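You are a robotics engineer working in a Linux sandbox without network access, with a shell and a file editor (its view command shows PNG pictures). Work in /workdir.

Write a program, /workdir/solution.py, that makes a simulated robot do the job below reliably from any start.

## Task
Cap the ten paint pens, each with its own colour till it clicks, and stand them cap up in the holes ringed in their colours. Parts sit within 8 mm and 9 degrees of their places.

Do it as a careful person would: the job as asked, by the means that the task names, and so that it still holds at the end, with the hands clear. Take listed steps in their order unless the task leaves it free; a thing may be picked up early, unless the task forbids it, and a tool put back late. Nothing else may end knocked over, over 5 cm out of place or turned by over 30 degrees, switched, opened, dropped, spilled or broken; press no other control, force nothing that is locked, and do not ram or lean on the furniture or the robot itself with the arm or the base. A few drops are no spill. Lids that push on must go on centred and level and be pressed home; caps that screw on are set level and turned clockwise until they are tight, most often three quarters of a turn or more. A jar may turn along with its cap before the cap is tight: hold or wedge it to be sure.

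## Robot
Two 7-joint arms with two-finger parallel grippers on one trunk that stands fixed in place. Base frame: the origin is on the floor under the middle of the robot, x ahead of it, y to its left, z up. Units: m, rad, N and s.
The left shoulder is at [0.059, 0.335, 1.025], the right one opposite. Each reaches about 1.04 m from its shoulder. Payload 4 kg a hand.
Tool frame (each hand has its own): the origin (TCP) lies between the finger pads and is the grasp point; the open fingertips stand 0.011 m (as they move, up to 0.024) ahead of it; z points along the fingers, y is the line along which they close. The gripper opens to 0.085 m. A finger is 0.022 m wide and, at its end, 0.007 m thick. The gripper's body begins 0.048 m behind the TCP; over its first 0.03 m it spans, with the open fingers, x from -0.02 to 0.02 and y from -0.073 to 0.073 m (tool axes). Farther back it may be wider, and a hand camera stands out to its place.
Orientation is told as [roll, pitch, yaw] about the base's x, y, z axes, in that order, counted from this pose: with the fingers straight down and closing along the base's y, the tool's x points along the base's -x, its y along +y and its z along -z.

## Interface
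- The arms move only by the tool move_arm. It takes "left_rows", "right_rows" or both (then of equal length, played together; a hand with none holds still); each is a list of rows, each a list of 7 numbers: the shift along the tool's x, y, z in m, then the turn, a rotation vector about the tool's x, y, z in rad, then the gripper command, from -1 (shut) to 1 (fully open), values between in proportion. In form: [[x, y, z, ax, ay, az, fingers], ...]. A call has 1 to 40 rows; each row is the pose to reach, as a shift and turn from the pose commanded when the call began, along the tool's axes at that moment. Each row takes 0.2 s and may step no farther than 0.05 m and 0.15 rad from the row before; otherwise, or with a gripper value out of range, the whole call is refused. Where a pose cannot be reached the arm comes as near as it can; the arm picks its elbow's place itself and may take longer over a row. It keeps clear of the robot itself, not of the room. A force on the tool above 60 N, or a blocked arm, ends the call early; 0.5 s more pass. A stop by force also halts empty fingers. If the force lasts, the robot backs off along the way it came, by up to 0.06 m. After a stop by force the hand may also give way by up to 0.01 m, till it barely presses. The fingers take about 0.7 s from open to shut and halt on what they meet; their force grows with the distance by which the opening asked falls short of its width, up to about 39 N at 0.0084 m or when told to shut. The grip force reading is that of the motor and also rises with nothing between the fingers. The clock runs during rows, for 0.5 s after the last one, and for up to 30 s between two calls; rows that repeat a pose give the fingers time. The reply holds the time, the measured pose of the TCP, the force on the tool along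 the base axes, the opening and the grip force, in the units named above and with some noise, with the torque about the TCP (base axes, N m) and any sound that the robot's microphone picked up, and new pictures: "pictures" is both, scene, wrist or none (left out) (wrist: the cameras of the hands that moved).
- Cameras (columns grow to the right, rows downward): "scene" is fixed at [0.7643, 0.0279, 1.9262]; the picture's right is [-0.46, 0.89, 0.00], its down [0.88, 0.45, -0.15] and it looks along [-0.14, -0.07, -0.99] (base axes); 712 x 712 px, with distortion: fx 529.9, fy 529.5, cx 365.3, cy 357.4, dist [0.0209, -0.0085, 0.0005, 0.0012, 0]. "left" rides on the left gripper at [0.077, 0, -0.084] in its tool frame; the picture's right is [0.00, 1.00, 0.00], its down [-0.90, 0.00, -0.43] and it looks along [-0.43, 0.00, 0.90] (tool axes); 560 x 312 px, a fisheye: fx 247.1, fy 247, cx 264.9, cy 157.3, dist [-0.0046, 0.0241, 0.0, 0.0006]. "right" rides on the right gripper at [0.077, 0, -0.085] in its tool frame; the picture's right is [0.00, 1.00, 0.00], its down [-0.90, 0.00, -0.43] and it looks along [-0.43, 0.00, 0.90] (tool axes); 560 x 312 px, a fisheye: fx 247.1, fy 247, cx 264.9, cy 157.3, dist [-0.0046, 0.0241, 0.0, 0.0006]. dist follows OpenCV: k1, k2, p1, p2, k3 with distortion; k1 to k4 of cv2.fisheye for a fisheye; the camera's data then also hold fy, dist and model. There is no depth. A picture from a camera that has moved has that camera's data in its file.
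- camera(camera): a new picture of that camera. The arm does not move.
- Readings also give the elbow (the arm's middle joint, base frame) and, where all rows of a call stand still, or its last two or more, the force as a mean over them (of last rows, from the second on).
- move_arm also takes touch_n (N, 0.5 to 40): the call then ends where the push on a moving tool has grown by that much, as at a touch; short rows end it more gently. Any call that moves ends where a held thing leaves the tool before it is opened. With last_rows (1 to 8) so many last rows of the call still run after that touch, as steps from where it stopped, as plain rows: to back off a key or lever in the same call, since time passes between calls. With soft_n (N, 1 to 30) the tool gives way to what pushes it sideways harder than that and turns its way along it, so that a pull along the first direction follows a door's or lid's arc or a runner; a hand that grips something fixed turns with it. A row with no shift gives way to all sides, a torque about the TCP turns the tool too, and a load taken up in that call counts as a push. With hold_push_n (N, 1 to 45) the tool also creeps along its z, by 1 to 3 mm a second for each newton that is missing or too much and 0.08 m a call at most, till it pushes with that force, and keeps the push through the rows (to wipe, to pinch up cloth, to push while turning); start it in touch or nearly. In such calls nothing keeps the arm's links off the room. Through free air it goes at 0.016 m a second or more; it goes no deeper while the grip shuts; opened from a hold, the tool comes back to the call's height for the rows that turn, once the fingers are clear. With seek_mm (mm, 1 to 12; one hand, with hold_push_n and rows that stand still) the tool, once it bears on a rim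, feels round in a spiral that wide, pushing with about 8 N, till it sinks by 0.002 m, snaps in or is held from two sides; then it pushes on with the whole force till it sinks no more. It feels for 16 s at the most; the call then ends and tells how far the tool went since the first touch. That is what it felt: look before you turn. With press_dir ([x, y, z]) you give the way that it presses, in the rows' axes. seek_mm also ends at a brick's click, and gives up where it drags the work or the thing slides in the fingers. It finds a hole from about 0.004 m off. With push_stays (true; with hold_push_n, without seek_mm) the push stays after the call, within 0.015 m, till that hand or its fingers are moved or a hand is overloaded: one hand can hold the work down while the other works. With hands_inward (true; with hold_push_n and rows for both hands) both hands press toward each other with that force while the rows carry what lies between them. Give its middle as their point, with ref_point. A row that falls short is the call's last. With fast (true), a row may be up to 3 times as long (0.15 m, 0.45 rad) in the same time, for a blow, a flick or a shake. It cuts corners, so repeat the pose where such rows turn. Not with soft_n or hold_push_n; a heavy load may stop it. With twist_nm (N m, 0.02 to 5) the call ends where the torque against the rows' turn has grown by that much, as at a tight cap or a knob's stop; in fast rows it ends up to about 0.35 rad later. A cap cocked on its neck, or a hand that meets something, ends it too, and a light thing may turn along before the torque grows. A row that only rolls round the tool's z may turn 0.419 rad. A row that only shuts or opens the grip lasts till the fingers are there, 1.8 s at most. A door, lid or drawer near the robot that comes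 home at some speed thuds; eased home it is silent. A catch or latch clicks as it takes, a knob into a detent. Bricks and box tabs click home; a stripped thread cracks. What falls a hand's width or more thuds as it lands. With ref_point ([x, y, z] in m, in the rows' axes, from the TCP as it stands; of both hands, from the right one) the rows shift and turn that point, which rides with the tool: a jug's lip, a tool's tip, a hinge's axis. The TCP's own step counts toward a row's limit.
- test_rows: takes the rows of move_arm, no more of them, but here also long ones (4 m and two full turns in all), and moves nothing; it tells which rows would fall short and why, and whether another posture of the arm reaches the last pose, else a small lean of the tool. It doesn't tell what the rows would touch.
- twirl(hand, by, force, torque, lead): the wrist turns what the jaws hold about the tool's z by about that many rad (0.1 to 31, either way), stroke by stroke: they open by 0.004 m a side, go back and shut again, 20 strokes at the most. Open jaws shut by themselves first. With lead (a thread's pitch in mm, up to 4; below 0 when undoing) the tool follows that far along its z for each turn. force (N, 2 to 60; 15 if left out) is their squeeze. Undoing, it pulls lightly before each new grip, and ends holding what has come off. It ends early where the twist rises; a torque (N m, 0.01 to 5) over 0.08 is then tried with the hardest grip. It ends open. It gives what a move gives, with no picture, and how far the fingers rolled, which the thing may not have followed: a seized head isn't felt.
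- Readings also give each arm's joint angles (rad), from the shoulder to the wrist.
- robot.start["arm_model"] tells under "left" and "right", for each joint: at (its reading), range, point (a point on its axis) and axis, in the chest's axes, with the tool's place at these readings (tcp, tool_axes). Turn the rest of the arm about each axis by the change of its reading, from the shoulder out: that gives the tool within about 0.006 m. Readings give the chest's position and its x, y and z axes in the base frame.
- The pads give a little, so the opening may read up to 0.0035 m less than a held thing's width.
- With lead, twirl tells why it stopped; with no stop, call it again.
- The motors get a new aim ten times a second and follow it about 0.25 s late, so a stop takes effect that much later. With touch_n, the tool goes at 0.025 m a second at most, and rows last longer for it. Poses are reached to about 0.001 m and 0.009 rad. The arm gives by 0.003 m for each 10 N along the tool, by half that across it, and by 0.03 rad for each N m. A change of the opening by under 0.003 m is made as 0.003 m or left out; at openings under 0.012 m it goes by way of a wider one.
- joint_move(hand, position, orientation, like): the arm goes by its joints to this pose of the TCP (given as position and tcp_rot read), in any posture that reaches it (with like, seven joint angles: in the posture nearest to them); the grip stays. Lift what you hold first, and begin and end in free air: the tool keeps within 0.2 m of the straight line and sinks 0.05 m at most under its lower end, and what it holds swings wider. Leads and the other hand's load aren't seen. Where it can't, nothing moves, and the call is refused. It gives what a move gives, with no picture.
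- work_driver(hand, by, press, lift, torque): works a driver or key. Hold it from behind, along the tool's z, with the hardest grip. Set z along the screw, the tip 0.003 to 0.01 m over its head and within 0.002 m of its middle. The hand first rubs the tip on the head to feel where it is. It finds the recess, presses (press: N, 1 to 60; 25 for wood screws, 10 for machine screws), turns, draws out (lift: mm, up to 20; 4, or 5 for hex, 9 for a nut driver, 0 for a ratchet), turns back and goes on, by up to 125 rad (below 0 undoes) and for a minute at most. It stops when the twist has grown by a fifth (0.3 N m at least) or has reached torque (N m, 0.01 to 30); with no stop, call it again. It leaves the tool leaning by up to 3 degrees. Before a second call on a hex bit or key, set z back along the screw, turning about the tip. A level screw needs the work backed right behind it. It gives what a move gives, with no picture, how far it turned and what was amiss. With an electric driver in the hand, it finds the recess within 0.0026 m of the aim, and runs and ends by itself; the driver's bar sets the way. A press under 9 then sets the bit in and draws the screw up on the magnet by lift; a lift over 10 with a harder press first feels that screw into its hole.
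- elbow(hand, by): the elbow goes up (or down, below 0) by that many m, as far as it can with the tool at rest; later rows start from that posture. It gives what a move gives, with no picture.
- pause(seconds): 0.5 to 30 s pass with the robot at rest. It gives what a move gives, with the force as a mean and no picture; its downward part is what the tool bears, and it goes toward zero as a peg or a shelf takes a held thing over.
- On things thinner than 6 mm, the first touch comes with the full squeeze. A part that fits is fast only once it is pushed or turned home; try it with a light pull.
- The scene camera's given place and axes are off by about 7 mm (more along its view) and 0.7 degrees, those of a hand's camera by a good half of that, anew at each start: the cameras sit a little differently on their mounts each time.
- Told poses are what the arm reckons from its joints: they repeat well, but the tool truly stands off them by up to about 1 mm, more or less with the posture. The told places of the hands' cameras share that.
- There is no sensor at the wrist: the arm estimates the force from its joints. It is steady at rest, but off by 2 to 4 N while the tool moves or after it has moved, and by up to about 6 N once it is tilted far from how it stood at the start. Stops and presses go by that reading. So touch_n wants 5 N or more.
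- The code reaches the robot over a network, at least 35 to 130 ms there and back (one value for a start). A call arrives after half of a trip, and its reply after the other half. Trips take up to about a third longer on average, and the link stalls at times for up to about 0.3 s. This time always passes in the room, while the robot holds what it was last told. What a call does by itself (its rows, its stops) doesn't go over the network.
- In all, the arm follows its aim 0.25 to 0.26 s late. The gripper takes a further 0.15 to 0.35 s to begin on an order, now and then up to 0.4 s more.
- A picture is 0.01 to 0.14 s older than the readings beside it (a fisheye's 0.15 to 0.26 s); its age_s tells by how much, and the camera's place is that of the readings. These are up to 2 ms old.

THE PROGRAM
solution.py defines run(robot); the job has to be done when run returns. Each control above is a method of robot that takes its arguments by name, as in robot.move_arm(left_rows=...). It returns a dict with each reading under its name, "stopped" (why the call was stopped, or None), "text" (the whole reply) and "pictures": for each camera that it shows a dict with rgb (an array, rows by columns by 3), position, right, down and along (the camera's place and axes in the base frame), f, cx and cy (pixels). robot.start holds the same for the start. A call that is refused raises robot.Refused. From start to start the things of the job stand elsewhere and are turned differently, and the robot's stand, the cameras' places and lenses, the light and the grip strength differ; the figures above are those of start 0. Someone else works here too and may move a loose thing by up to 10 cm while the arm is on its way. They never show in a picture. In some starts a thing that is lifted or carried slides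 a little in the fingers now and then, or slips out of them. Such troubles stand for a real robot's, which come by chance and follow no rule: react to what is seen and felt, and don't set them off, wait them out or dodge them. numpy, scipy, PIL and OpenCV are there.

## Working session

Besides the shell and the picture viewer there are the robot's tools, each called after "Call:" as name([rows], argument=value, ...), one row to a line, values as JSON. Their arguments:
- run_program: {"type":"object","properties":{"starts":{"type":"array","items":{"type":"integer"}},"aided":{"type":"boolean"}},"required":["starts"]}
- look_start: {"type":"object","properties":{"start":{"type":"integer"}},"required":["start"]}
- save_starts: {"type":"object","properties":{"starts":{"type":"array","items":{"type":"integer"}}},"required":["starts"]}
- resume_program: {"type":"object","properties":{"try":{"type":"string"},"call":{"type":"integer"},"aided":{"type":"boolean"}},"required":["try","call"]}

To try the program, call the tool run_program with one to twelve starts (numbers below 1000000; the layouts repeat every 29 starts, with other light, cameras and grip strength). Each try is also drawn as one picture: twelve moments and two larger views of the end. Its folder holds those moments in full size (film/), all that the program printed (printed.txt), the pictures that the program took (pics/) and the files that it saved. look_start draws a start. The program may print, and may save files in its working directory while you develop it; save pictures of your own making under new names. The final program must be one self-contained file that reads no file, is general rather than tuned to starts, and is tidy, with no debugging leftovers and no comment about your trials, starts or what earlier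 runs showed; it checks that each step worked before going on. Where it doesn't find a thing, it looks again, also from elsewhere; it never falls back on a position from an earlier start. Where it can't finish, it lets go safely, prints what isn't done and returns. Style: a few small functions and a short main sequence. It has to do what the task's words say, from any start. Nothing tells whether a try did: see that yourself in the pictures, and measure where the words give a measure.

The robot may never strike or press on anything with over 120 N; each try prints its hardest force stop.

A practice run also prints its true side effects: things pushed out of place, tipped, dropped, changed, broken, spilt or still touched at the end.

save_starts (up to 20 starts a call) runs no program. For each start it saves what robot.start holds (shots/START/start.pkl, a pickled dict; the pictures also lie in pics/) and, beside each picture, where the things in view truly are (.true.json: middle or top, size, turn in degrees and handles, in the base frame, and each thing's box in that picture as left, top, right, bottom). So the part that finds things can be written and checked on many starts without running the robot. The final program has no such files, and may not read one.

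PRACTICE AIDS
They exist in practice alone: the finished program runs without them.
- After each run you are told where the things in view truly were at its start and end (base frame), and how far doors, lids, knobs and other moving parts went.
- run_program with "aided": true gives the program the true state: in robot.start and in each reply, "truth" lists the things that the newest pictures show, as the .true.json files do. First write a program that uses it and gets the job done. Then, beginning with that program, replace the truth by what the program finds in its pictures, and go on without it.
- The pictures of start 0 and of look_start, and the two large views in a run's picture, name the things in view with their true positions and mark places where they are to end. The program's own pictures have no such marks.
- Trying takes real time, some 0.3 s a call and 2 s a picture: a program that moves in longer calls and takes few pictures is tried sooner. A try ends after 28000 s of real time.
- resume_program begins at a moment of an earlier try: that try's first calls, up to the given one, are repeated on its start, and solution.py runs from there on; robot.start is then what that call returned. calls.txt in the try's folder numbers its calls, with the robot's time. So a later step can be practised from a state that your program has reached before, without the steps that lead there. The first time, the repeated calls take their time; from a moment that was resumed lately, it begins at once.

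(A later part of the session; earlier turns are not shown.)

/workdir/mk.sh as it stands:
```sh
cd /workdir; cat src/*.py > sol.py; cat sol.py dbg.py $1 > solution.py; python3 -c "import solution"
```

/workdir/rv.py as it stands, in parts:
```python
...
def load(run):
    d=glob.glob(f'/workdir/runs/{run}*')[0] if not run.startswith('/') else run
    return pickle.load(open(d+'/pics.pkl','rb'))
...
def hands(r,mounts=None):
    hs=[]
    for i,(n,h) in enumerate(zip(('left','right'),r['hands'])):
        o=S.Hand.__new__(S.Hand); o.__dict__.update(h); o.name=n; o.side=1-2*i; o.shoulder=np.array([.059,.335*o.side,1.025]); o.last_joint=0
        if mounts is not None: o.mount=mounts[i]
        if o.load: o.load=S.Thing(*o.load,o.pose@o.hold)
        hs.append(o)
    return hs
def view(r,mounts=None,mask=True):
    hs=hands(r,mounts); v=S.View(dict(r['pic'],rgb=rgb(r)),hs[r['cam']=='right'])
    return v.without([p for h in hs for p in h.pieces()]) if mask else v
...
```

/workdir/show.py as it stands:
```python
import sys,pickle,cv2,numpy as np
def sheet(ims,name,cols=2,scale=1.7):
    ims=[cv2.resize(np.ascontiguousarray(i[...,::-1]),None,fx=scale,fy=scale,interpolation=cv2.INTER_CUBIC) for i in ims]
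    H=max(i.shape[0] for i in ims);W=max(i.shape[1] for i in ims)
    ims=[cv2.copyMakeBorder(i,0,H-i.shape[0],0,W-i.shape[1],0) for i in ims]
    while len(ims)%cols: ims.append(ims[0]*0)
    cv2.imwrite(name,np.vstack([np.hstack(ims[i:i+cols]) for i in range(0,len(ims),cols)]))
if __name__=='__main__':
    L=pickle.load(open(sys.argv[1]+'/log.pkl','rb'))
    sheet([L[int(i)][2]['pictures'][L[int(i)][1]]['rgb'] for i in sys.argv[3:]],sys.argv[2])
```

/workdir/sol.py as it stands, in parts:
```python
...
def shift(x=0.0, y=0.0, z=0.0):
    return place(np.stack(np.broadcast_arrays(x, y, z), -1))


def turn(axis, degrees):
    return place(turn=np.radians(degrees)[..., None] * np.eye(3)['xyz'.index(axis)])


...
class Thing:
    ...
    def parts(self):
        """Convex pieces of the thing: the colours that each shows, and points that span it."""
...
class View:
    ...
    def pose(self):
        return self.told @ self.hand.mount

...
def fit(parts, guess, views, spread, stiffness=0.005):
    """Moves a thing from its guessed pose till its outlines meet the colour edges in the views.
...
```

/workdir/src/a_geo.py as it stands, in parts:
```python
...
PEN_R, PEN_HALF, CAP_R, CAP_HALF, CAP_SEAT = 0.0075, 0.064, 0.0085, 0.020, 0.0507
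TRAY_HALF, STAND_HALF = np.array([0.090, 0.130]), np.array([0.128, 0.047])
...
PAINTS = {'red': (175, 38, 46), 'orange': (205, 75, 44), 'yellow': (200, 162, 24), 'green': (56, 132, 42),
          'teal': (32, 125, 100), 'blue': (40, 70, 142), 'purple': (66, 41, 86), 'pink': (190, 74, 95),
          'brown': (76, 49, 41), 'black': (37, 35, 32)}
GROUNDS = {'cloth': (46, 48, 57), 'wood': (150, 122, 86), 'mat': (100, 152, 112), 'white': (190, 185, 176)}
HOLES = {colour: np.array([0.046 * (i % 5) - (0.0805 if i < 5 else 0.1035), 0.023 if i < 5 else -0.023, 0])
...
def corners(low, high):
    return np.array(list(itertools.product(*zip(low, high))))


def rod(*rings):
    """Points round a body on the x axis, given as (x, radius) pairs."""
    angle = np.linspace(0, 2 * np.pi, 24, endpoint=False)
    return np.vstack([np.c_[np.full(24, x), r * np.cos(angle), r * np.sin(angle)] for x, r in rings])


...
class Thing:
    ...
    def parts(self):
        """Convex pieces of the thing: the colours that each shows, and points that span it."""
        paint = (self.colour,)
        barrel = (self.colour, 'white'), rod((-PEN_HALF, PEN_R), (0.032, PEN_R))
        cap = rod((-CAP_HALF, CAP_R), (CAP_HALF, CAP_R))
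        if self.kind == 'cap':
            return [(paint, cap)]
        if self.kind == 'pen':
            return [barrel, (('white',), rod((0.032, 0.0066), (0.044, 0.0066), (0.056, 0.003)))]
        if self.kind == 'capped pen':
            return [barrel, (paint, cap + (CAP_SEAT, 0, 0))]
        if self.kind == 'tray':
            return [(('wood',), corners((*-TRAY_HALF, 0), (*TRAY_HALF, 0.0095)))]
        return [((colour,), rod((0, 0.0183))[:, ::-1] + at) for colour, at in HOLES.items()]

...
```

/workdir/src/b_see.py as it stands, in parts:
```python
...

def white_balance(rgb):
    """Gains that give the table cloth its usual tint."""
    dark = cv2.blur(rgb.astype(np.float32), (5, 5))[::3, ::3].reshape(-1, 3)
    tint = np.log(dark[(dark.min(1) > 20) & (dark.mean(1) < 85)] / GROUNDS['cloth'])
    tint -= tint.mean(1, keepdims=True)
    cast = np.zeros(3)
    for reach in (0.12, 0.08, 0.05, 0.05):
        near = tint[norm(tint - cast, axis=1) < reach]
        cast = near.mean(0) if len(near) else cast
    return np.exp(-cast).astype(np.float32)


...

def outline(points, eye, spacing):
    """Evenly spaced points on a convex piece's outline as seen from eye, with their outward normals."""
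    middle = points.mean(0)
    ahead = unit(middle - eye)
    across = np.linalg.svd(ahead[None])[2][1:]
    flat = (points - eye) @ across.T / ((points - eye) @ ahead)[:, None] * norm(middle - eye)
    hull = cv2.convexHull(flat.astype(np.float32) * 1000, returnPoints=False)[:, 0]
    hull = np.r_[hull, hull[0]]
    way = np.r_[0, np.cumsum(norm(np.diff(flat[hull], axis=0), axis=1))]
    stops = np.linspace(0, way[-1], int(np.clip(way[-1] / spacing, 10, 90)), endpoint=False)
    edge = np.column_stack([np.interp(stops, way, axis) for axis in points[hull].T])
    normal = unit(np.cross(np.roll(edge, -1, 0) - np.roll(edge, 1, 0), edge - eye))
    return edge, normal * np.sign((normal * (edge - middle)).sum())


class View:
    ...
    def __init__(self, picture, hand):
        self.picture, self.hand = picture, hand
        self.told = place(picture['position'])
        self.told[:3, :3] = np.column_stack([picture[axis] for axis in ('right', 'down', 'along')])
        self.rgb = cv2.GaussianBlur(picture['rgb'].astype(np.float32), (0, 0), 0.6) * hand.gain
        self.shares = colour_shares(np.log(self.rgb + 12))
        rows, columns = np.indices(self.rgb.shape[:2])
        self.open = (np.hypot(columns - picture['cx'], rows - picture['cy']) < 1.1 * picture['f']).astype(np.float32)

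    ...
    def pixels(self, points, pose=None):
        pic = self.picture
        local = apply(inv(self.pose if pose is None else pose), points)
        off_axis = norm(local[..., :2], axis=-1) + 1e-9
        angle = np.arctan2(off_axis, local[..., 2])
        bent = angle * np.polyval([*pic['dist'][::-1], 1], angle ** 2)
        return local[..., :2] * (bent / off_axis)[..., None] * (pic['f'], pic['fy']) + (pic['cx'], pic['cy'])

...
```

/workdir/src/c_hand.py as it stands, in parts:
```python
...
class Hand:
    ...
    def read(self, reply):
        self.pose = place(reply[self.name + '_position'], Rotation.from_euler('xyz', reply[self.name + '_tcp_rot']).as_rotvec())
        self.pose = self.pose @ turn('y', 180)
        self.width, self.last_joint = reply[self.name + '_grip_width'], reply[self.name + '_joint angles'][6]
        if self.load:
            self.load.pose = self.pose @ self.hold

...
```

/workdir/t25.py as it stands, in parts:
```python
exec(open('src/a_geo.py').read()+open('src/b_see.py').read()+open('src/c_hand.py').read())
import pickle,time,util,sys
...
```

View /workdir/v/a.png

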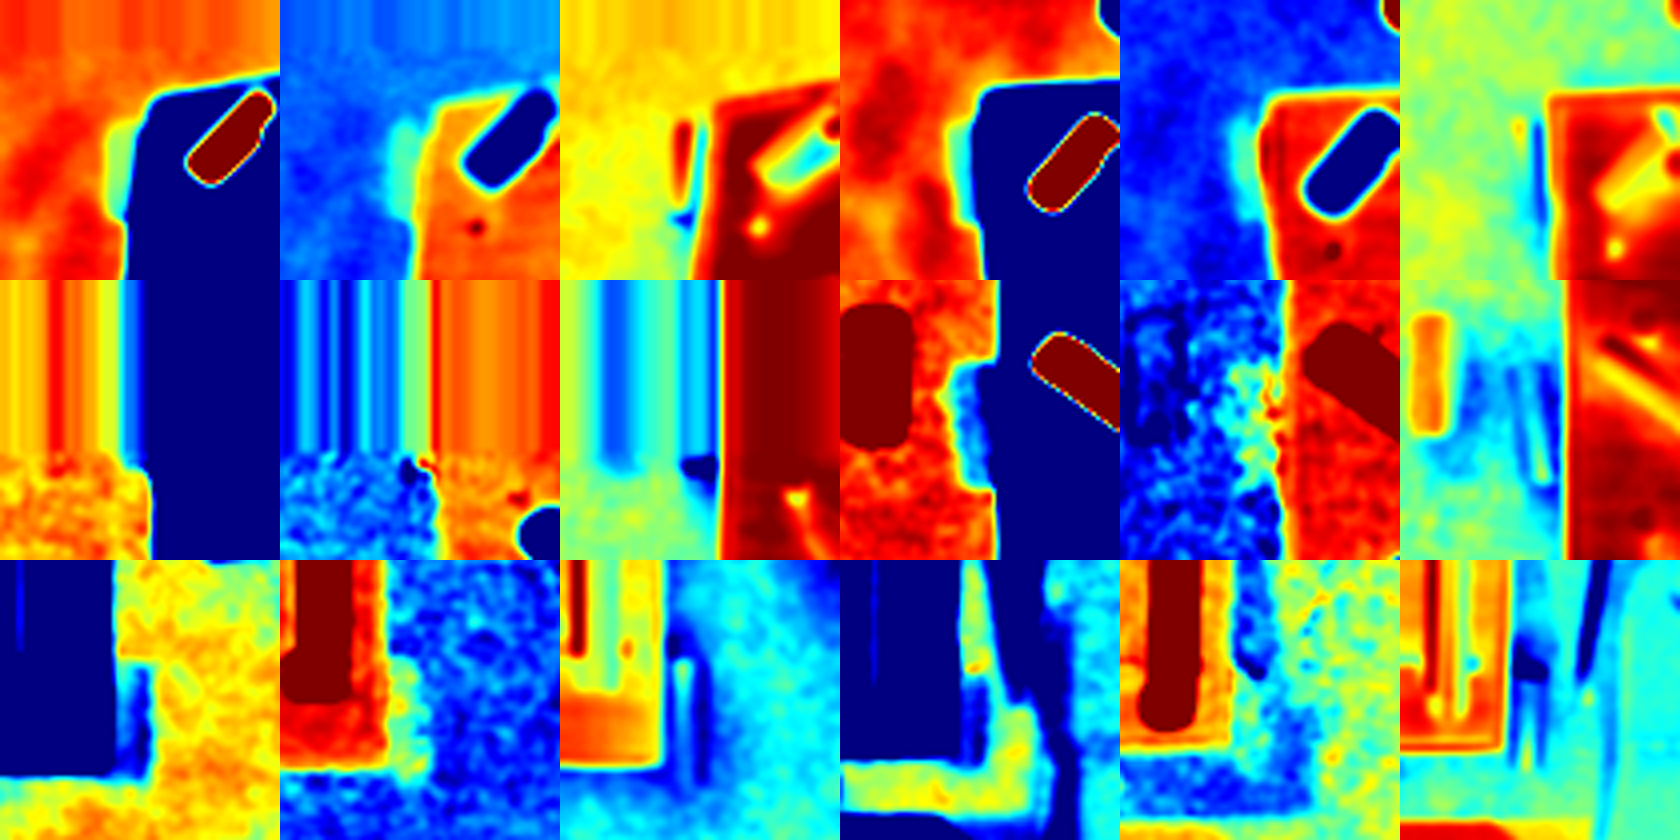

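```bash
cd /workdir && cat > edit.py <<'E'
def sub(f,a,b,n=1):
    f='/workdir/src/'+f if '/' not in f else f
    s=open(f).read(); assert s.count(a)>=1,(f,a); open(f,'w').write(s.replace(a,b) if n==0 else s.replace(a,b,n))
def between(f,start,end,new):
    f='/workdir/src/'+f if '/' not in f else f
    s=open(f).read(); a=s.index(start); b=s.index(end,a+1) if end else len(s); open(f,'w').write(s[:a]+new+s[b:])
E
python3 - <<'E'
from edit import *
sub('a_geo.py',"'black': (37, 35, 32)}","'black': (40, 40, 40)}")
sub('a_geo.py',"GROUNDS = {'cloth': (46, 48, 57), 'wood': (150, 122, 86), 'mat': (100, 152, 112), 'white': (190, 185, 176)}",
"GROUNDS = {'cloth': (46, 48, 57), 'wood': (150, 122, 86), 'pale wood': (160, 140, 115), 'dark wood': (75, 55, 34),\n           'mat': (100, 152, 112), 'white': (190, 185, 176)}")
between('a_geo.py',"        paint = (self.colour,)","        return [((colour,), rod((0, 0.0183))","""        paint, white = (self.colour,), ('white',)
        barrel, cap = rod((-PEN_HALF, PEN_R), (0.032, PEN_R)), rod((-CAP_HALF, CAP_R), (CAP_HALF, CAP_R))
        if self.kind == 'cap':
            return [(paint, cap)]
        if self.kind == 'pen':
            return [(paint, barrel), (paint + white, barrel), (white, rod((0.032, 0.0066), (0.044, 0.0066), (0.055, 0.003))),
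                    (paint, rod((0.055, 0.0025), (PEN_HALF, 0.001)))]
        if self.kind == 'capped pen':
            return [(paint, barrel), (paint + white, barrel), (paint, cap + (CAP_SEAT, 0, 0))]
        if self.kind == 'tray':
            return [(('wood', 'pale wood', 'dark wood'), corners((*-TRAY_HALF, 0), (*TRAY_HALF, 0.0095)))]
""")
between('b_see.py','def white_balance','def outline','''def cloth_tint(tone):
    """How the tint of each pixel differs from the table cloth's, and whether it is about as dark."""
    tint = cv2.blur(tone, (5, 5)) - np.log(np.add(GROUNDS['cloth'], 12, dtype=np.float32))
    shade = tint.mean(-1, keepdims=True)
    return tint - shade, np.abs(shade[..., 0]) < 0.55


def white_balance(rgb):
    """Gains that give the table cloth its usual tint."""
    tint, dark = cloth_tint(np.log(rgb.astype(np.float32) + 12))
    cast = np.zeros(3)
    for reach in (0.10, 0.065, 0.04, 0.04):
        near = tint[dark & (norm(tint - cast, axis=-1) < reach)]
        cast = near.mean(0) if len(near) else cast
    return np.exp(-1.25 * cast).astype(np.float32)


def even_light(tone):
    """Takes out the slow drift of tint across a picture, as the cloth shows it."""
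    tint, dark = cloth_tint(tone)
    cast = 0
    for reach in (0.07, 0.04):
        cloth = (dark & (norm(tint - cast, axis=-1) < reach)).astype(np.float32)
        cast = cv2.blur(tint * cloth[..., None], (71, 71)) / (cv2.blur(cloth, (71, 71))[..., None] + 0.02)
    return tone - cast


def colour_shares(tone):
    """For each known colour, how likely each pixel is to show it, allowing for shade, gloss and grain."""
    odds = {}
    for name, rgb in {**PAINTS, **GROUNDS}.items():
        gloss = 8 if name in PAINTS else 0
        mean = np.add(rgb, 12.0 + gloss)
        shade, shine = 0.33 * np.array(rgb) / mean, (3 + 1.5 * gloss) / mean
        spread = np.outer(shade, shade) + np.outer(shine, shine) + np.diag((1.5 / mean) ** 2 + 0.028 ** 2)
        whiten = np.linalg.cholesky(inv(spread)).astype(np.float32)
        miss = (((tone - np.log(mean).astype(np.float32)) @ whiten) ** 2).sum(-1)
        odds[name] = np.linalg.det(whiten) * (1 if name in PAINTS else 2) * (1 + miss / 8) ** -5.5
    total = sum(odds.values()) + 0.15
    shares = {name: (value / total).astype(np.float32) for name, value in odds.items()}
    for name in ('black', 'brown'):  # the blurred edges between wood and cloth look like these
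        shares[name] = cv2.morphologyEx(shares[name], cv2.MORPH_OPEN, np.ones((5, 5)))
    return shares


''')
sub('b_see.py',"colour_shares(np.log(self.rgb + 12))","colour_shares(even_light(np.log(self.rgb + 12)))")
E
sh mk.sh; cat > t38.py <<'E'
from rv import *
ims=[]
for run,p in (('010_start11',(.70,.53)),('010_start25',(.727,.335)),('010_start13',(.508,.252)),('010_start0',(.7,-.35))):
    L=load(run); M=[h['mount'] for h in L[-1]['hands']]
    for i in (0,2):
        v=view(L[i+(p[1]<0)],M); u=v.pixels(np.r_[p,.768][None])[0]
        a=cv2.getRectSubPix((255*(v.rgb.clip(0,255)/255)**.5).astype(np.uint8),(160,110),tuple(map(float,u)))
        b=cv2.getRectSubPix((255*np.dstack([v.shares['black'],v.shares['brown'],v.shares['cloth']])*(.5+.5*v.open[...,None])).astype(np.uint8),(160,110),tuple(map(float,u)))
        ims+=[a,b]
sheet(ims,'v/a.png',4,2.7)
E
python3 t38.py
```

```text
(no output)
```

View /workdir/v/a.png

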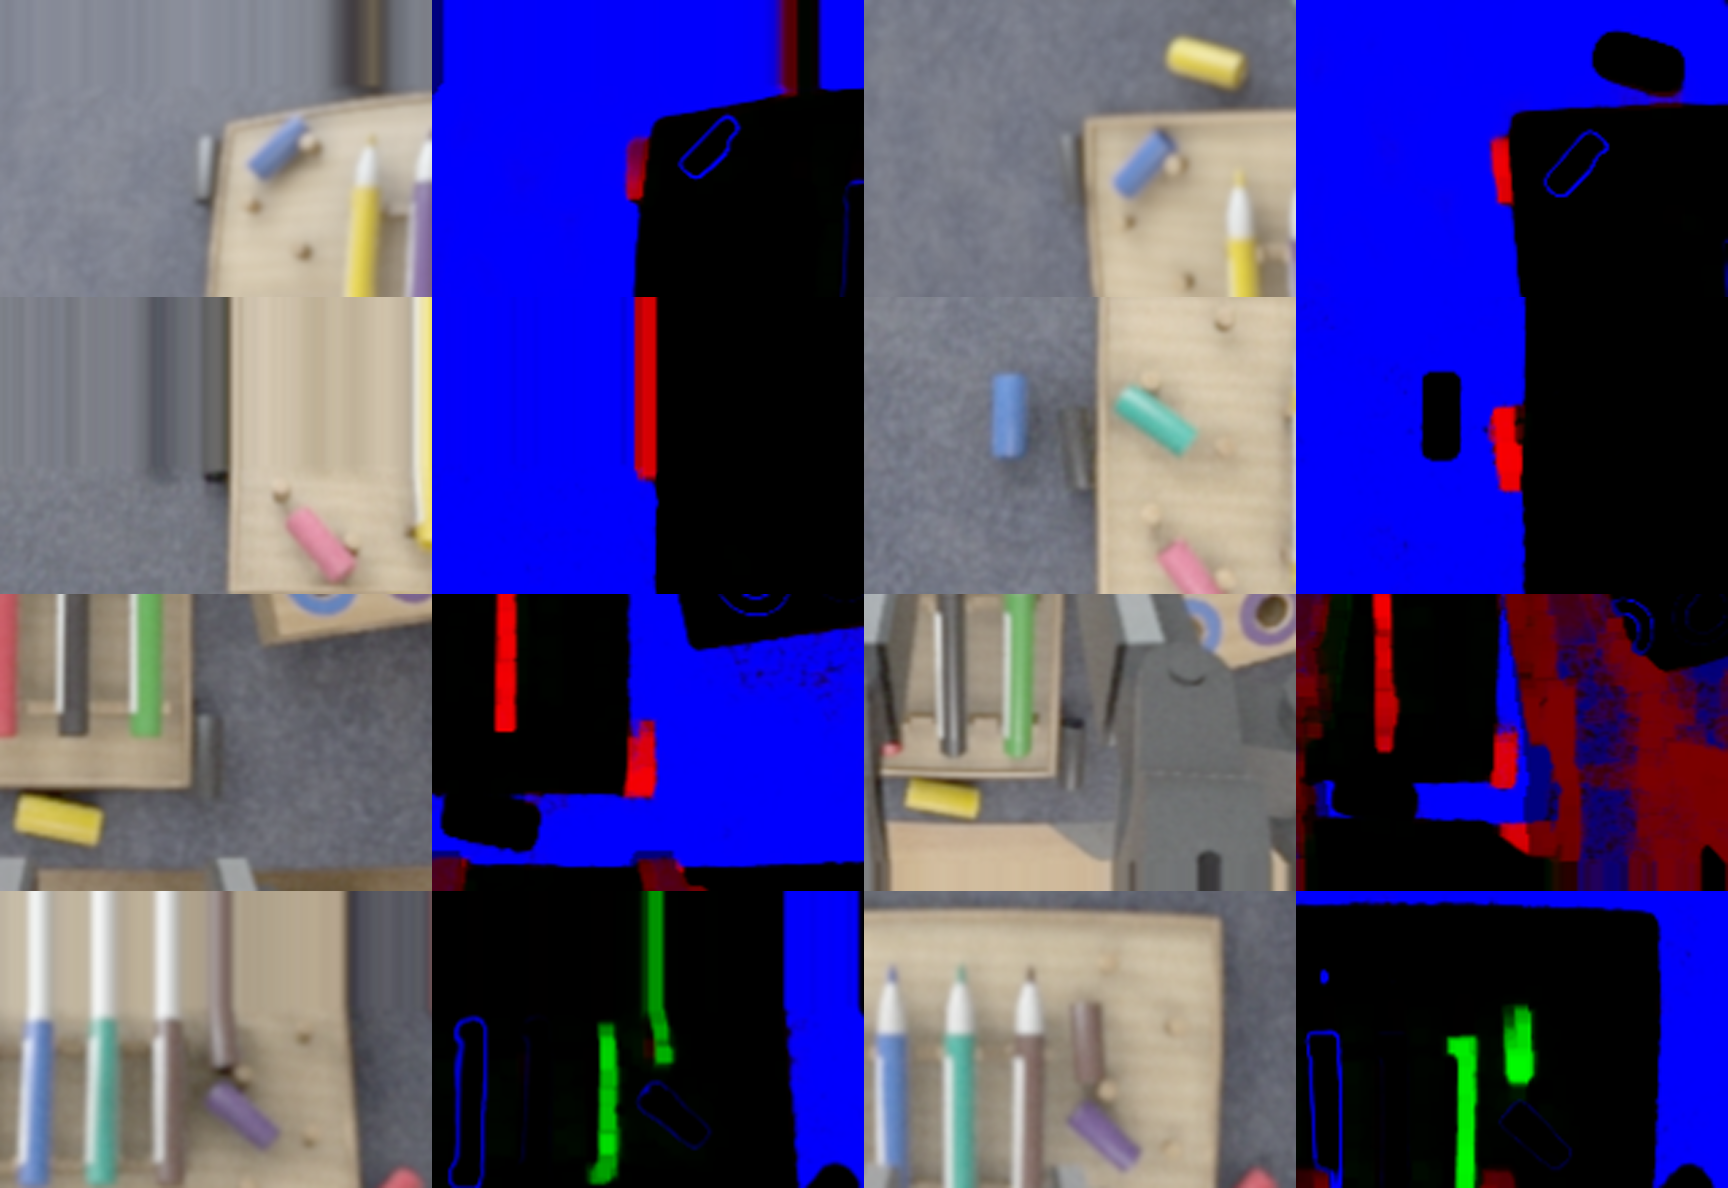

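```bash
cd /workdir && cat > t39.py <<'E'
from rv import *
from numpy.linalg import inv,norm
import sys,time
def groups(L):
    i=10
    while i<len(L)-1:
        a,b=L[i],L[i+1]
        if a['tag'] in('press_cap','hand_over','stand_pen') and b['tag']==a['tag'] and a['cam']!=b['cam'] and np.allclose(a['hands'][0]['pose'],b['hands'][0]['pose']): yield i; i+=2
        else: i+=1
def err(pose,t,h):
    d=(pose[:3,3]-t['centre'])@h.pose[:3,:3]*1e3; tilt=np.degrees(np.arccos(pose[2,0]))
    return np.r_[d[0],d[2],tilt-t['tilt']]
if __name__=='__main__':
  for run in sys.argv[1:]:
    L=load(run)
    for i in groups(L):
        vs=[view(L[i]),view(L[i+1])]; T={t['name']:t for r in L[i:i+2] for t in r['truth']}
        for h in hands(L[i]):
            if not h.load: continue
            t=T.get(h.load.colour+(' pen cap' if h.load.kind=='cap' else ' paint pen'))
            if not t: continue
            out=[]
            for pert in ((0,0,0),(.004,.003,4),(-.01,0,0),(0,0,-12)):
                g=h.pose@S.shift(pert[0],0,.015+pert[1])@S.turn('y',pert[2])@S.shift(z=-.015)@h.hold
                p,m=S.fit(h.load.parts(),g,vs,(.003,.0005,.003,0,.05,.005)); out.append('%s %.2f'%(err(p,t,h),m))
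            print(run[-2:],i+1,L[i]['tag'][:5],h.load.colour,h.load.kind[:6],err(h.load.pose,t,h),'|',*out)
E
time python3 t39.py 010_start25 010_start11 010_start0 | sed 's/  */ /g'
```

```text
25 18 stand pink capped [-0.1 1.1 -0.9] | [-0.8 0.9 -0.3] 0.46 [-0.5 0.6 -0.3] 0.45 [-1.5 1.7 -0.4] 0.50 [ -8.9 -10.6 8.9] 0.15
25 20 stand pink capped [-1.6 0.7 -0.9] | [-0. -0.7 -0.5] 0.42 [2.1 0.5 1.1] 0.48 [-1.3 0.3 0. ] 0.54 [-2.8 3.1 14.1] 0.16
11 20 stand green capped [ 0. -0.3 -0.9] | [-0.2 1. -0.7] 0.62 [-0.2 1.3 -0.7] 0.61 [-0.8 2. -0.9] 0.61 [ 1.2 -1.5 -0.1] 0.61
11 22 stand green capped [ 0.4 0.9 -0.8] | [-0.7 -0.4 1.2] 0.59 [-1.8 3.2 -0.2] 0.50 [-1.9 1.1 0.9] 0.59 [ 1.1 -3.4 2. ] 0.62
t0 23 stand pink capped [ 1. -0.2 0.3] | [ 1.4 -1.3 0. ] 0.48 [ 1.2 -1.6 1.1] 0.47 [ 1. -1.5 0.7] 0.47 [-11. -10.1 14.3] 0.09
t0 25 stand pink capped [ 0.2 -3.4 -0.9] | [ 1.4 -1.9 0.6] 0.46 [ 0.4 -0.1 -0. ] 0.43 [0.3 0.3 0.7] 0.46 [-6. -9.4 17.2] 0.06
t0 37 stand orange capped [-1.7 1.7 -0.6] | [ 0.3 0.2 -0.7] 0.55 [ 0.6 0.1 -0.6] 0.56 [-0.7 2.7 -0.5] 0.56 [-2.9 -1.1 15.6] 0.17
t0 39 stand orange capped [ 1.3 -0.4 -0.8] | [-0.7 0.2 0. ] 0.45 [-0.7 0.1 -0.1] 0.48 [-1. 0.5 0. ] 0.44 [-0.4 -2.2 1.3] 0.55
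t0 49 stand purple capped [-0.6 0.5 0.4] | [-0.2 -2.6 0.6] 0.68 [-0.3 -2.3 0.6] 0.68 [-0.2 -2.6 0.5] 0.65 [-4.1 -3. 15.1] 0.20
t0 51 stand purple capped [ 0.7 0.5 -0.7] | [-0.7 0.2 -0.2] 0.64 [-0.9 0.5 -0.3] 0.65 [-1.2 0.8 -0.4] 0.62 [-0.5 -0.5 -0. ] 0.68
real	0m7.942s
user	0m7.442s
sys	0m0.133s
```

```bash
cd /workdir && wc -l src/*.py && cat src/a_geo.py src/b_see.py
```

```text
  131 src/a_geo.py
  167 src/b_see.py
  163 src/c_hand.py
  128 src/d_table.py
  137 src/e_plan.py
  276 src/f_job.py
   24 src/g_run.py
 1026 total
"""Caps ten paint pens and stands each in the hole ringed in its colour.

A pose is a 4x4 matrix in the base frame. A pen's x axis points to its nib, a cap's to its closed end.
"""
import copy
import itertools
from dataclasses import dataclass

import cv2
import numpy as np
from numpy.linalg import inv, norm
from scipy.optimize import least_squares
from scipy.spatial.transform import Rotation

TABLE_Z, TRAY_FLOOR, RACK_HEIGHT, STAND_HEIGHT, HOLE_DEPTH = 0.760, 0.006, 0.021, 0.042, 0.034
PEN_R, PEN_HALF, CAP_R, CAP_HALF, CAP_SEAT = 0.0075, 0.064, 0.0085, 0.020, 0.0507
TRAY_HALF, STAND_HALF = np.array([0.090, 0.130]), np.array([0.128, 0.047])
PEGS = [(-0.064, 0.068), (0, 0.068), (0.064, 0.068), (-0.032, 0.1035), (0.032, 0.1035)]
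UPPER_ARM, FOREARM, WRIST = 0.421, 0.314, 0.310
SAFE_Z = 1.05

PAINTS = {'red': (175, 38, 46), 'orange': (205, 75, 44), 'yellow': (200, 162, 24), 'green': (56, 132, 42),
          'teal': (32, 125, 100), 'blue': (40, 70, 142), 'purple': (66, 41, 86), 'pink': (190, 74, 95),
          'brown': (76, 49, 41), 'black': (40, 40, 40)}
GROUNDS = {'cloth': (46, 48, 57), 'wood': (150, 122, 86), 'pale wood': (160, 140, 115), 'dark wood': (75, 55, 34),
           'mat': (100, 152, 112), 'white': (190, 185, 176)}
HOLES = {colour: np.array([0.046 * (i % 5) - (0.0805 if i < 5 else 0.1035), 0.023 if i < 5 else -0.023, 0])
         for i, colour in enumerate(PAINTS)}

rng = np.random.default_rng(0)


# ---------------------------------------------------------------- geometry

def place(shift=(0, 0, 0), turn=(0, 0, 0)):
    """Poses (one or many) from shifts and rotation vectors."""
    shift, turn = np.broadcast_arrays(np.asarray(shift, float), np.asarray(turn, float))
    pose = np.tile(np.eye(4), shift.shape[:-1] + (1, 1))
    pose[..., :3, :3], pose[..., :3, 3] = Rotation.from_rotvec(turn.copy()).as_matrix(), shift
    return pose


def shift(x=0.0, y=0.0, z=0.0):
    return place(np.stack(np.broadcast_arrays(x, y, z), -1))


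def turn(axis, degrees):
    return place(turn=np.radians(degrees)[..., None] * np.eye(3)['xyz'.index(axis)])


def steps(pose):
    """The shift and rotation vector of poses, side by side."""
    return np.concatenate([pose[..., :3, 3], Rotation.from_matrix(pose[..., :3, :3]).as_rotvec()], -1)


def apply(pose, points):
    return points @ np.swapaxes(pose[..., :3, :3], -1, -2) + pose[..., None, :3, 3]


def unit(v):
    return v / (norm(v, axis=-1, keepdims=True) + 1e-12)


def corners(low, high):
    return np.array(list(itertools.product(*zip(low, high))))


def rod(*rings):
    """Points round a body on the x axis, given as (x, radius) pairs."""
    angle = np.linspace(0, 2 * np.pi, 24, endpoint=False)
    return np.vstack([np.c_[np.full(24, x), r * np.cos(angle), r * np.sin(angle)] for x, r in rings])


def beads(start, end, radius):
    """A row of balls (x, y, z, radius) from start to end."""
    count = int(norm(np.subtract(end, start)) / max(0.6 * radius, 0.003)) + 2
    return np.c_[np.linspace(start, end, count), np.full(count, radius)]


def border(half, z, radius):
    x, y = half - radius
    loop = [(x, y, z), (x, -y, z), (-x, -y, z), (-x, y, z), (x, y, z)]
    return np.vstack([beads(a, b, radius) for a, b in zip(loop, loop[1:])])


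@dataclass(eq=False)
class Thing:
    kind: str
    colour: str = ''
    pose: np.ndarray = None

    def __str__(self):
        return f'the {self.colour} {self.kind}'

    def parts(self):
        """Convex pieces of the thing: the colours that each shows, and points that span it."""
        paint, white = (self.colour,), ('white',)
        barrel, cap = rod((-PEN_HALF, PEN_R), (0.032, PEN_R)), rod((-CAP_HALF, CAP_R), (CAP_HALF, CAP_R))
        if self.kind == 'cap':
            return [(paint, cap)]
        if self.kind == 'pen':
            return [(paint, barrel), (paint + white, barrel), (white, rod((0.032, 0.0066), (0.044, 0.0066), (0.055, 0.003))),
                    (paint, rod((0.055, 0.0025), (PEN_HALF, 0.001)))]
        if self.kind == 'capped pen':
            return [(paint, barrel), (paint + white, barrel), (paint, cap + (CAP_SEAT, 0, 0))]
        if self.kind == 'tray':
            return [(('wood', 'pale wood', 'dark wood'), corners((*-TRAY_HALF, 0), (*TRAY_HALF, 0.0095)))]
        return [((colour,), rod((0, 0.0183))[:, ::-1] + at) for colour, at in HOLES.items()]

    def pieces(self):
        """Convex pieces that cover the thing where it is."""
        if self.kind == 'stand':
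            return [apply(self.pose, corners((*-STAND_HALF, -STAND_HEIGHT), (*STAND_HALF, 0)))]
        return [apply(self.pose, points) for _, points in self.parts()]

    def balls(self):
        """Balls that fill the thing where it is."""
        if self.kind == 'cap':
            balls = beads((-0.0135, 0, 0), (0.0135, 0, 0), CAP_R)
        elif self.kind == 'tray':
            outward = np.sign(self.pose[1, 3])
            pegs = [beads((x, y * outward, 0.008), (x, y * outward, 0.0175), 0.0045) for x, y in PEGS]
            racks = [beads((x, -0.12 * outward, 0.016), (x, 0.038 * outward, 0.016), 0.003) for x in (-0.051, 0.019)]
            balls = np.vstack([border(TRAY_HALF, 0.008, 0.002), *pegs, *racks])
        elif self.kind == 'stand':
            balls = np.vstack([border(STAND_HALF + 0.002, -0.007, 0.009), border(STAND_HALF + 0.002, -0.024, 0.009),
                               border(STAND_HALF, -0.021, 0.021), border(STAND_HALF - 0.015, -0.021, 0.021)])
        else:
            balls = beads((-0.058, 0, 0), (0.054 if self.kind == 'pen' else 0.065, 0, 0), PEN_R)
        return np.c_[apply(self.pose, balls[:, :3]), balls[:, 3]]


# ---------------------------------------------------------------- seeing

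def cloth_tint(tone):
    """How the tint of each pixel differs from the table cloth's, and whether it is about as dark."""
    tint = cv2.blur(tone, (5, 5)) - np.log(np.add(GROUNDS['cloth'], 12, dtype=np.float32))
    shade = tint.mean(-1, keepdims=True)
    return tint - shade, np.abs(shade[..., 0]) < 0.55


def white_balance(rgb):
    """Gains that give the table cloth its usual tint."""
    tint, dark = cloth_tint(np.log(rgb.astype(np.float32) + 12))
    cast = np.zeros(3)
    for reach in (0.10, 0.065, 0.04, 0.04):
        near = tint[dark & (norm(tint - cast, axis=-1) < reach)]
        cast = near.mean(0) if len(near) else cast
    return np.exp(-1.25 * cast).astype(np.float32)


def even_light(tone):
    """Takes out the slow drift of tint across a picture, as the cloth shows it."""
    tint, dark = cloth_tint(tone)
    cast = 0
    for reach in (0.07, 0.04):
        cloth = (dark & (norm(tint - cast, axis=-1) < reach)).astype(np.float32)
        cast = cv2.blur(tint * cloth[..., None], (71, 71)) / (cv2.blur(cloth, (71, 71))[..., None] + 0.02)
    return tone - cast


def colour_shares(tone):
    """For each known colour, how likely each pixel is to show it, allowing for shade, gloss and grain."""
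    odds = {}
    for name, rgb in {**PAINTS, **GROUNDS}.items():
        gloss = 8 if name in PAINTS else 0
        mean = np.add(rgb, 12.0 + gloss)
        shade, shine = 0.33 * np.array(rgb) / mean, (3 + 1.5 * gloss) / mean
        spread = np.outer(shade, shade) + np.outer(shine, shine) + np.diag((1.5 / mean) ** 2 + 0.028 ** 2)
        whiten = np.linalg.cholesky(inv(spread)).astype(np.float32)
        miss = (((tone - np.log(mean).astype(np.float32)) @ whiten) ** 2).sum(-1)
        odds[name] = np.linalg.det(whiten) * (1 if name in PAINTS else 2) * (1 + miss / 8) ** -5.5
    total = sum(odds.values()) + 0.15
    shares = {name: (value / total).astype(np.float32) for name, value in odds.items()}
    for name in ('black', 'brown'):  # the blurred edges between wood and cloth look like these
        shares[name] = cv2.morphologyEx(shares[name], cv2.MORPH_OPEN, np.ones((5, 5)))
    return shares


def outline(points, eye, spacing):
    """Evenly spaced points on a convex piece's outline as seen from eye, with their outward normals."""
    middle = points.mean(0)
    ahead = unit(middle - eye)
    across = np.linalg.svd(ahead[None])[2][1:]
    flat = (points - eye) @ across.T / ((points - eye) @ ahead)[:, None] * norm(middle - eye)
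    hull = cv2.convexHull(flat.astype(np.float32) * 1000, returnPoints=False)[:, 0]
    hull = np.r_[hull, hull[0]]
    way = np.r_[0, np.cumsum(norm(np.diff(flat[hull], axis=0), axis=1))]
    stops = np.linspace(0, way[-1], int(np.clip(way[-1] / spacing, 10, 90)), endpoint=False)
    edge = np.column_stack([np.interp(stops, way, axis) for axis in points[hull].T])
    normal = unit(np.cross(np.roll(edge, -1, 0) - np.roll(edge, 1, 0), edge - eye))
    return edge, normal * np.sign((normal * (edge - middle)).sum())


class View:
    """One picture from a hand's fisheye camera."""

    def __init__(self, picture, hand):
        self.picture, self.hand = picture, hand
        self.told = place(picture['position'])
        self.told[:3, :3] = np.column_stack([picture[axis] for axis in ('right', 'down', 'along')])
        self.rgb = cv2.GaussianBlur(picture['rgb'].astype(np.float32), (0, 0), 0.6) * hand.gain
        self.shares = colour_shares(even_light(np.log(self.rgb + 12)))
        rows, columns = np.indices(self.rgb.shape[:2])
        self.open = (np.hypot(columns - picture['cx'], rows - picture['cy']) < 1.1 * picture['f']).astype(np.float32)

    @property
    def pose(self):
        return self.told @ self.hand.mount

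    def pixels(self, points, pose=None):
        pic = self.picture
        local = apply(inv(self.pose if pose is None else pose), points)
        off_axis = norm(local[..., :2], axis=-1) + 1e-9
        angle = np.arctan2(off_axis, local[..., 2])
        bent = angle * np.polyval([*pic['dist'][::-1], 1], angle ** 2)
        return local[..., :2] * (bent / off_axis)[..., None] * (pic['f'], pic['fy']) + (pic['cx'], pic['cy'])

    def sample(self, image, points):
        return cv2.remap(image, self.pixels(points).astype(np.float32), None, cv2.INTER_LINEAR)

    def share(self, looks):
        return sum(self.shares[name] for name in looks)

    def without(self, pieces, margin=0):
        """The same view with the pixels left out that convex pieces cover."""
        view, covered = copy.copy(self), np.zeros_like(self.open)
        for points in pieces:
            if apply(inv(self.pose), points)[:, 2].min() > 0.005:
                edge = outline(points, self.pose[:3, 3], 0.002)[0]
                cv2.fillPoly(covered, [np.round(self.pixels(edge)).astype(np.int32)], 1)
        view.open = self.open * (1 - cv2.dilate(covered, None, iterations=margin))
        return view


def maximise(merit, spread, rounds=10, count=100):
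    """Cross-entropy search round zero; returns the best trial."""
    best, mean, scatter = np.zeros(len(spread)), np.zeros(len(spread)), np.eye(len(spread))
    for _ in range(rounds):
        trials = np.vstack([best, mean, rng.multivariate_normal(mean, scatter, count)])
        elite = trials[np.argsort(-merit(trials * spread))[:count // 7]]
        scatter = 0.2 * scatter + 0.4 * np.cov(elite.T) + 0.3 * (elite - mean).T @ (elite - mean) / len(elite)
        best, mean = elite[0], elite.mean(0)
    return best * spread


def fit(parts, guess, views, spread, stiffness=0.005):
    """Moves a thing from its guessed pose till its outlines meet the colour edges in the views.

    spread gives the expected error along and about the thing's axes. Returns the pose and the match, 0 to 1.
    """
    marks = []
    for view, (looks, points) in itertools.product(views, parts):
        eye = inv(guess) @ view.pose[:, 3]
        edge, normal = outline(points, eye[:3], 0.003)
        pixel = normal * norm(edge - eye[:3], axis=1, keepdims=True) / view.picture['f']
        probes = edge + np.array([-3.0, -1.0, 1.0, 3.0])[:, None, None] * pixel
        seen = view.sample(view.open, apply(guess, probes)).min(0) > 0.9
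        if seen.any():
            layers = np.dstack([view.share(looks), np.sqrt(view.rgb)])
            marks.append((view, layers, probes[:, seen].reshape(-1, 3)))
    if sum(len(probes) for *_, probes in marks) < 40:
        return guess, 0.0

    def match(moves):
        poses = guess @ place(moves[:, :3], moves[:, 3:])
        found = np.concatenate([view.sample(layers, apply(poses, probes)).reshape(len(poses), 4, -1, 4)
                                for view, layers, probes in marks], 2)
        deep, inner, outer, far = np.moveaxis(found[..., 0], 1, 0)
        sharp = np.tanh(norm(found[:, 1, :, 1:] - found[:, 2, :, 1:], axis=-1) / 5)
        return (deep - far).mean(1), (0.6 * (deep - far) + 0.4 * (inner - outer) + sharp * (deep - far).clip(0)).mean(1)

    spread = np.asarray(spread, float) + 1e-9
    move = maximise(lambda m: match(m)[1] - stiffness * ((m / spread) ** 2).sum(1), spread)
    return guess @ place(move[:3], move[3:]), match(move[None])[0][0]


def scan(parts, views, height, low, high, yaws, count=3, cell=0.003):
    """The likeliest level poses of a thing at this height, with its middle between low and high."""
    shapes = [(looks, *outline(points, np.array([0, 0, 10.0]), 0.009)) for looks, points in parts]
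    pad = int(max(norm(edge, axis=1).max() for _, edge, _ in shapes) / cell) + 4
    xs, ys = (np.arange(a - pad * cell, b + pad * cell, cell) for a, b in zip(low, high))
    grid = np.stack(np.meshgrid(xs, ys, [height], indexing='ij'), -1)[:, :, 0]
    weights = [view.sample(view.open, grid) / norm(grid - view.pose[:3, 3], axis=-1) ** 4 for view in views]
    maps = {looks: sum(w * view.sample(view.share(looks), grid) for view, w in zip(views, weights)) / (sum(weights) + 1)
            for looks, _, _ in shapes}
    rows, columns = len(xs) - 2 * pad, len(ys) - 2 * pad
    scores = np.zeros((len(yaws), rows, columns), np.float32)
    for (score, yaw), (looks, edge, normal), sign in itertools.product(zip(scores, yaws), shapes, (1, -1)):
        for i, j, _ in np.round(apply(turn('z', yaw), edge - sign * 0.004 * normal) / cell).astype(int) + pad:
            score += sign * maps[looks][i:i + rows, j:j + columns]
    poses = []
    for _ in range(count):
        k, i, j = np.unravel_index(scores.argmax(), scores.shape)
        poses.append(place(grid[i + pad, j + pad]) @ turn('z', yaws[k]))
        scores[:, max(i - pad // 2, 0):i + pad // 2, max(j - pad // 2, 0):j + pad // 2] = -np.inf
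    return poses
```

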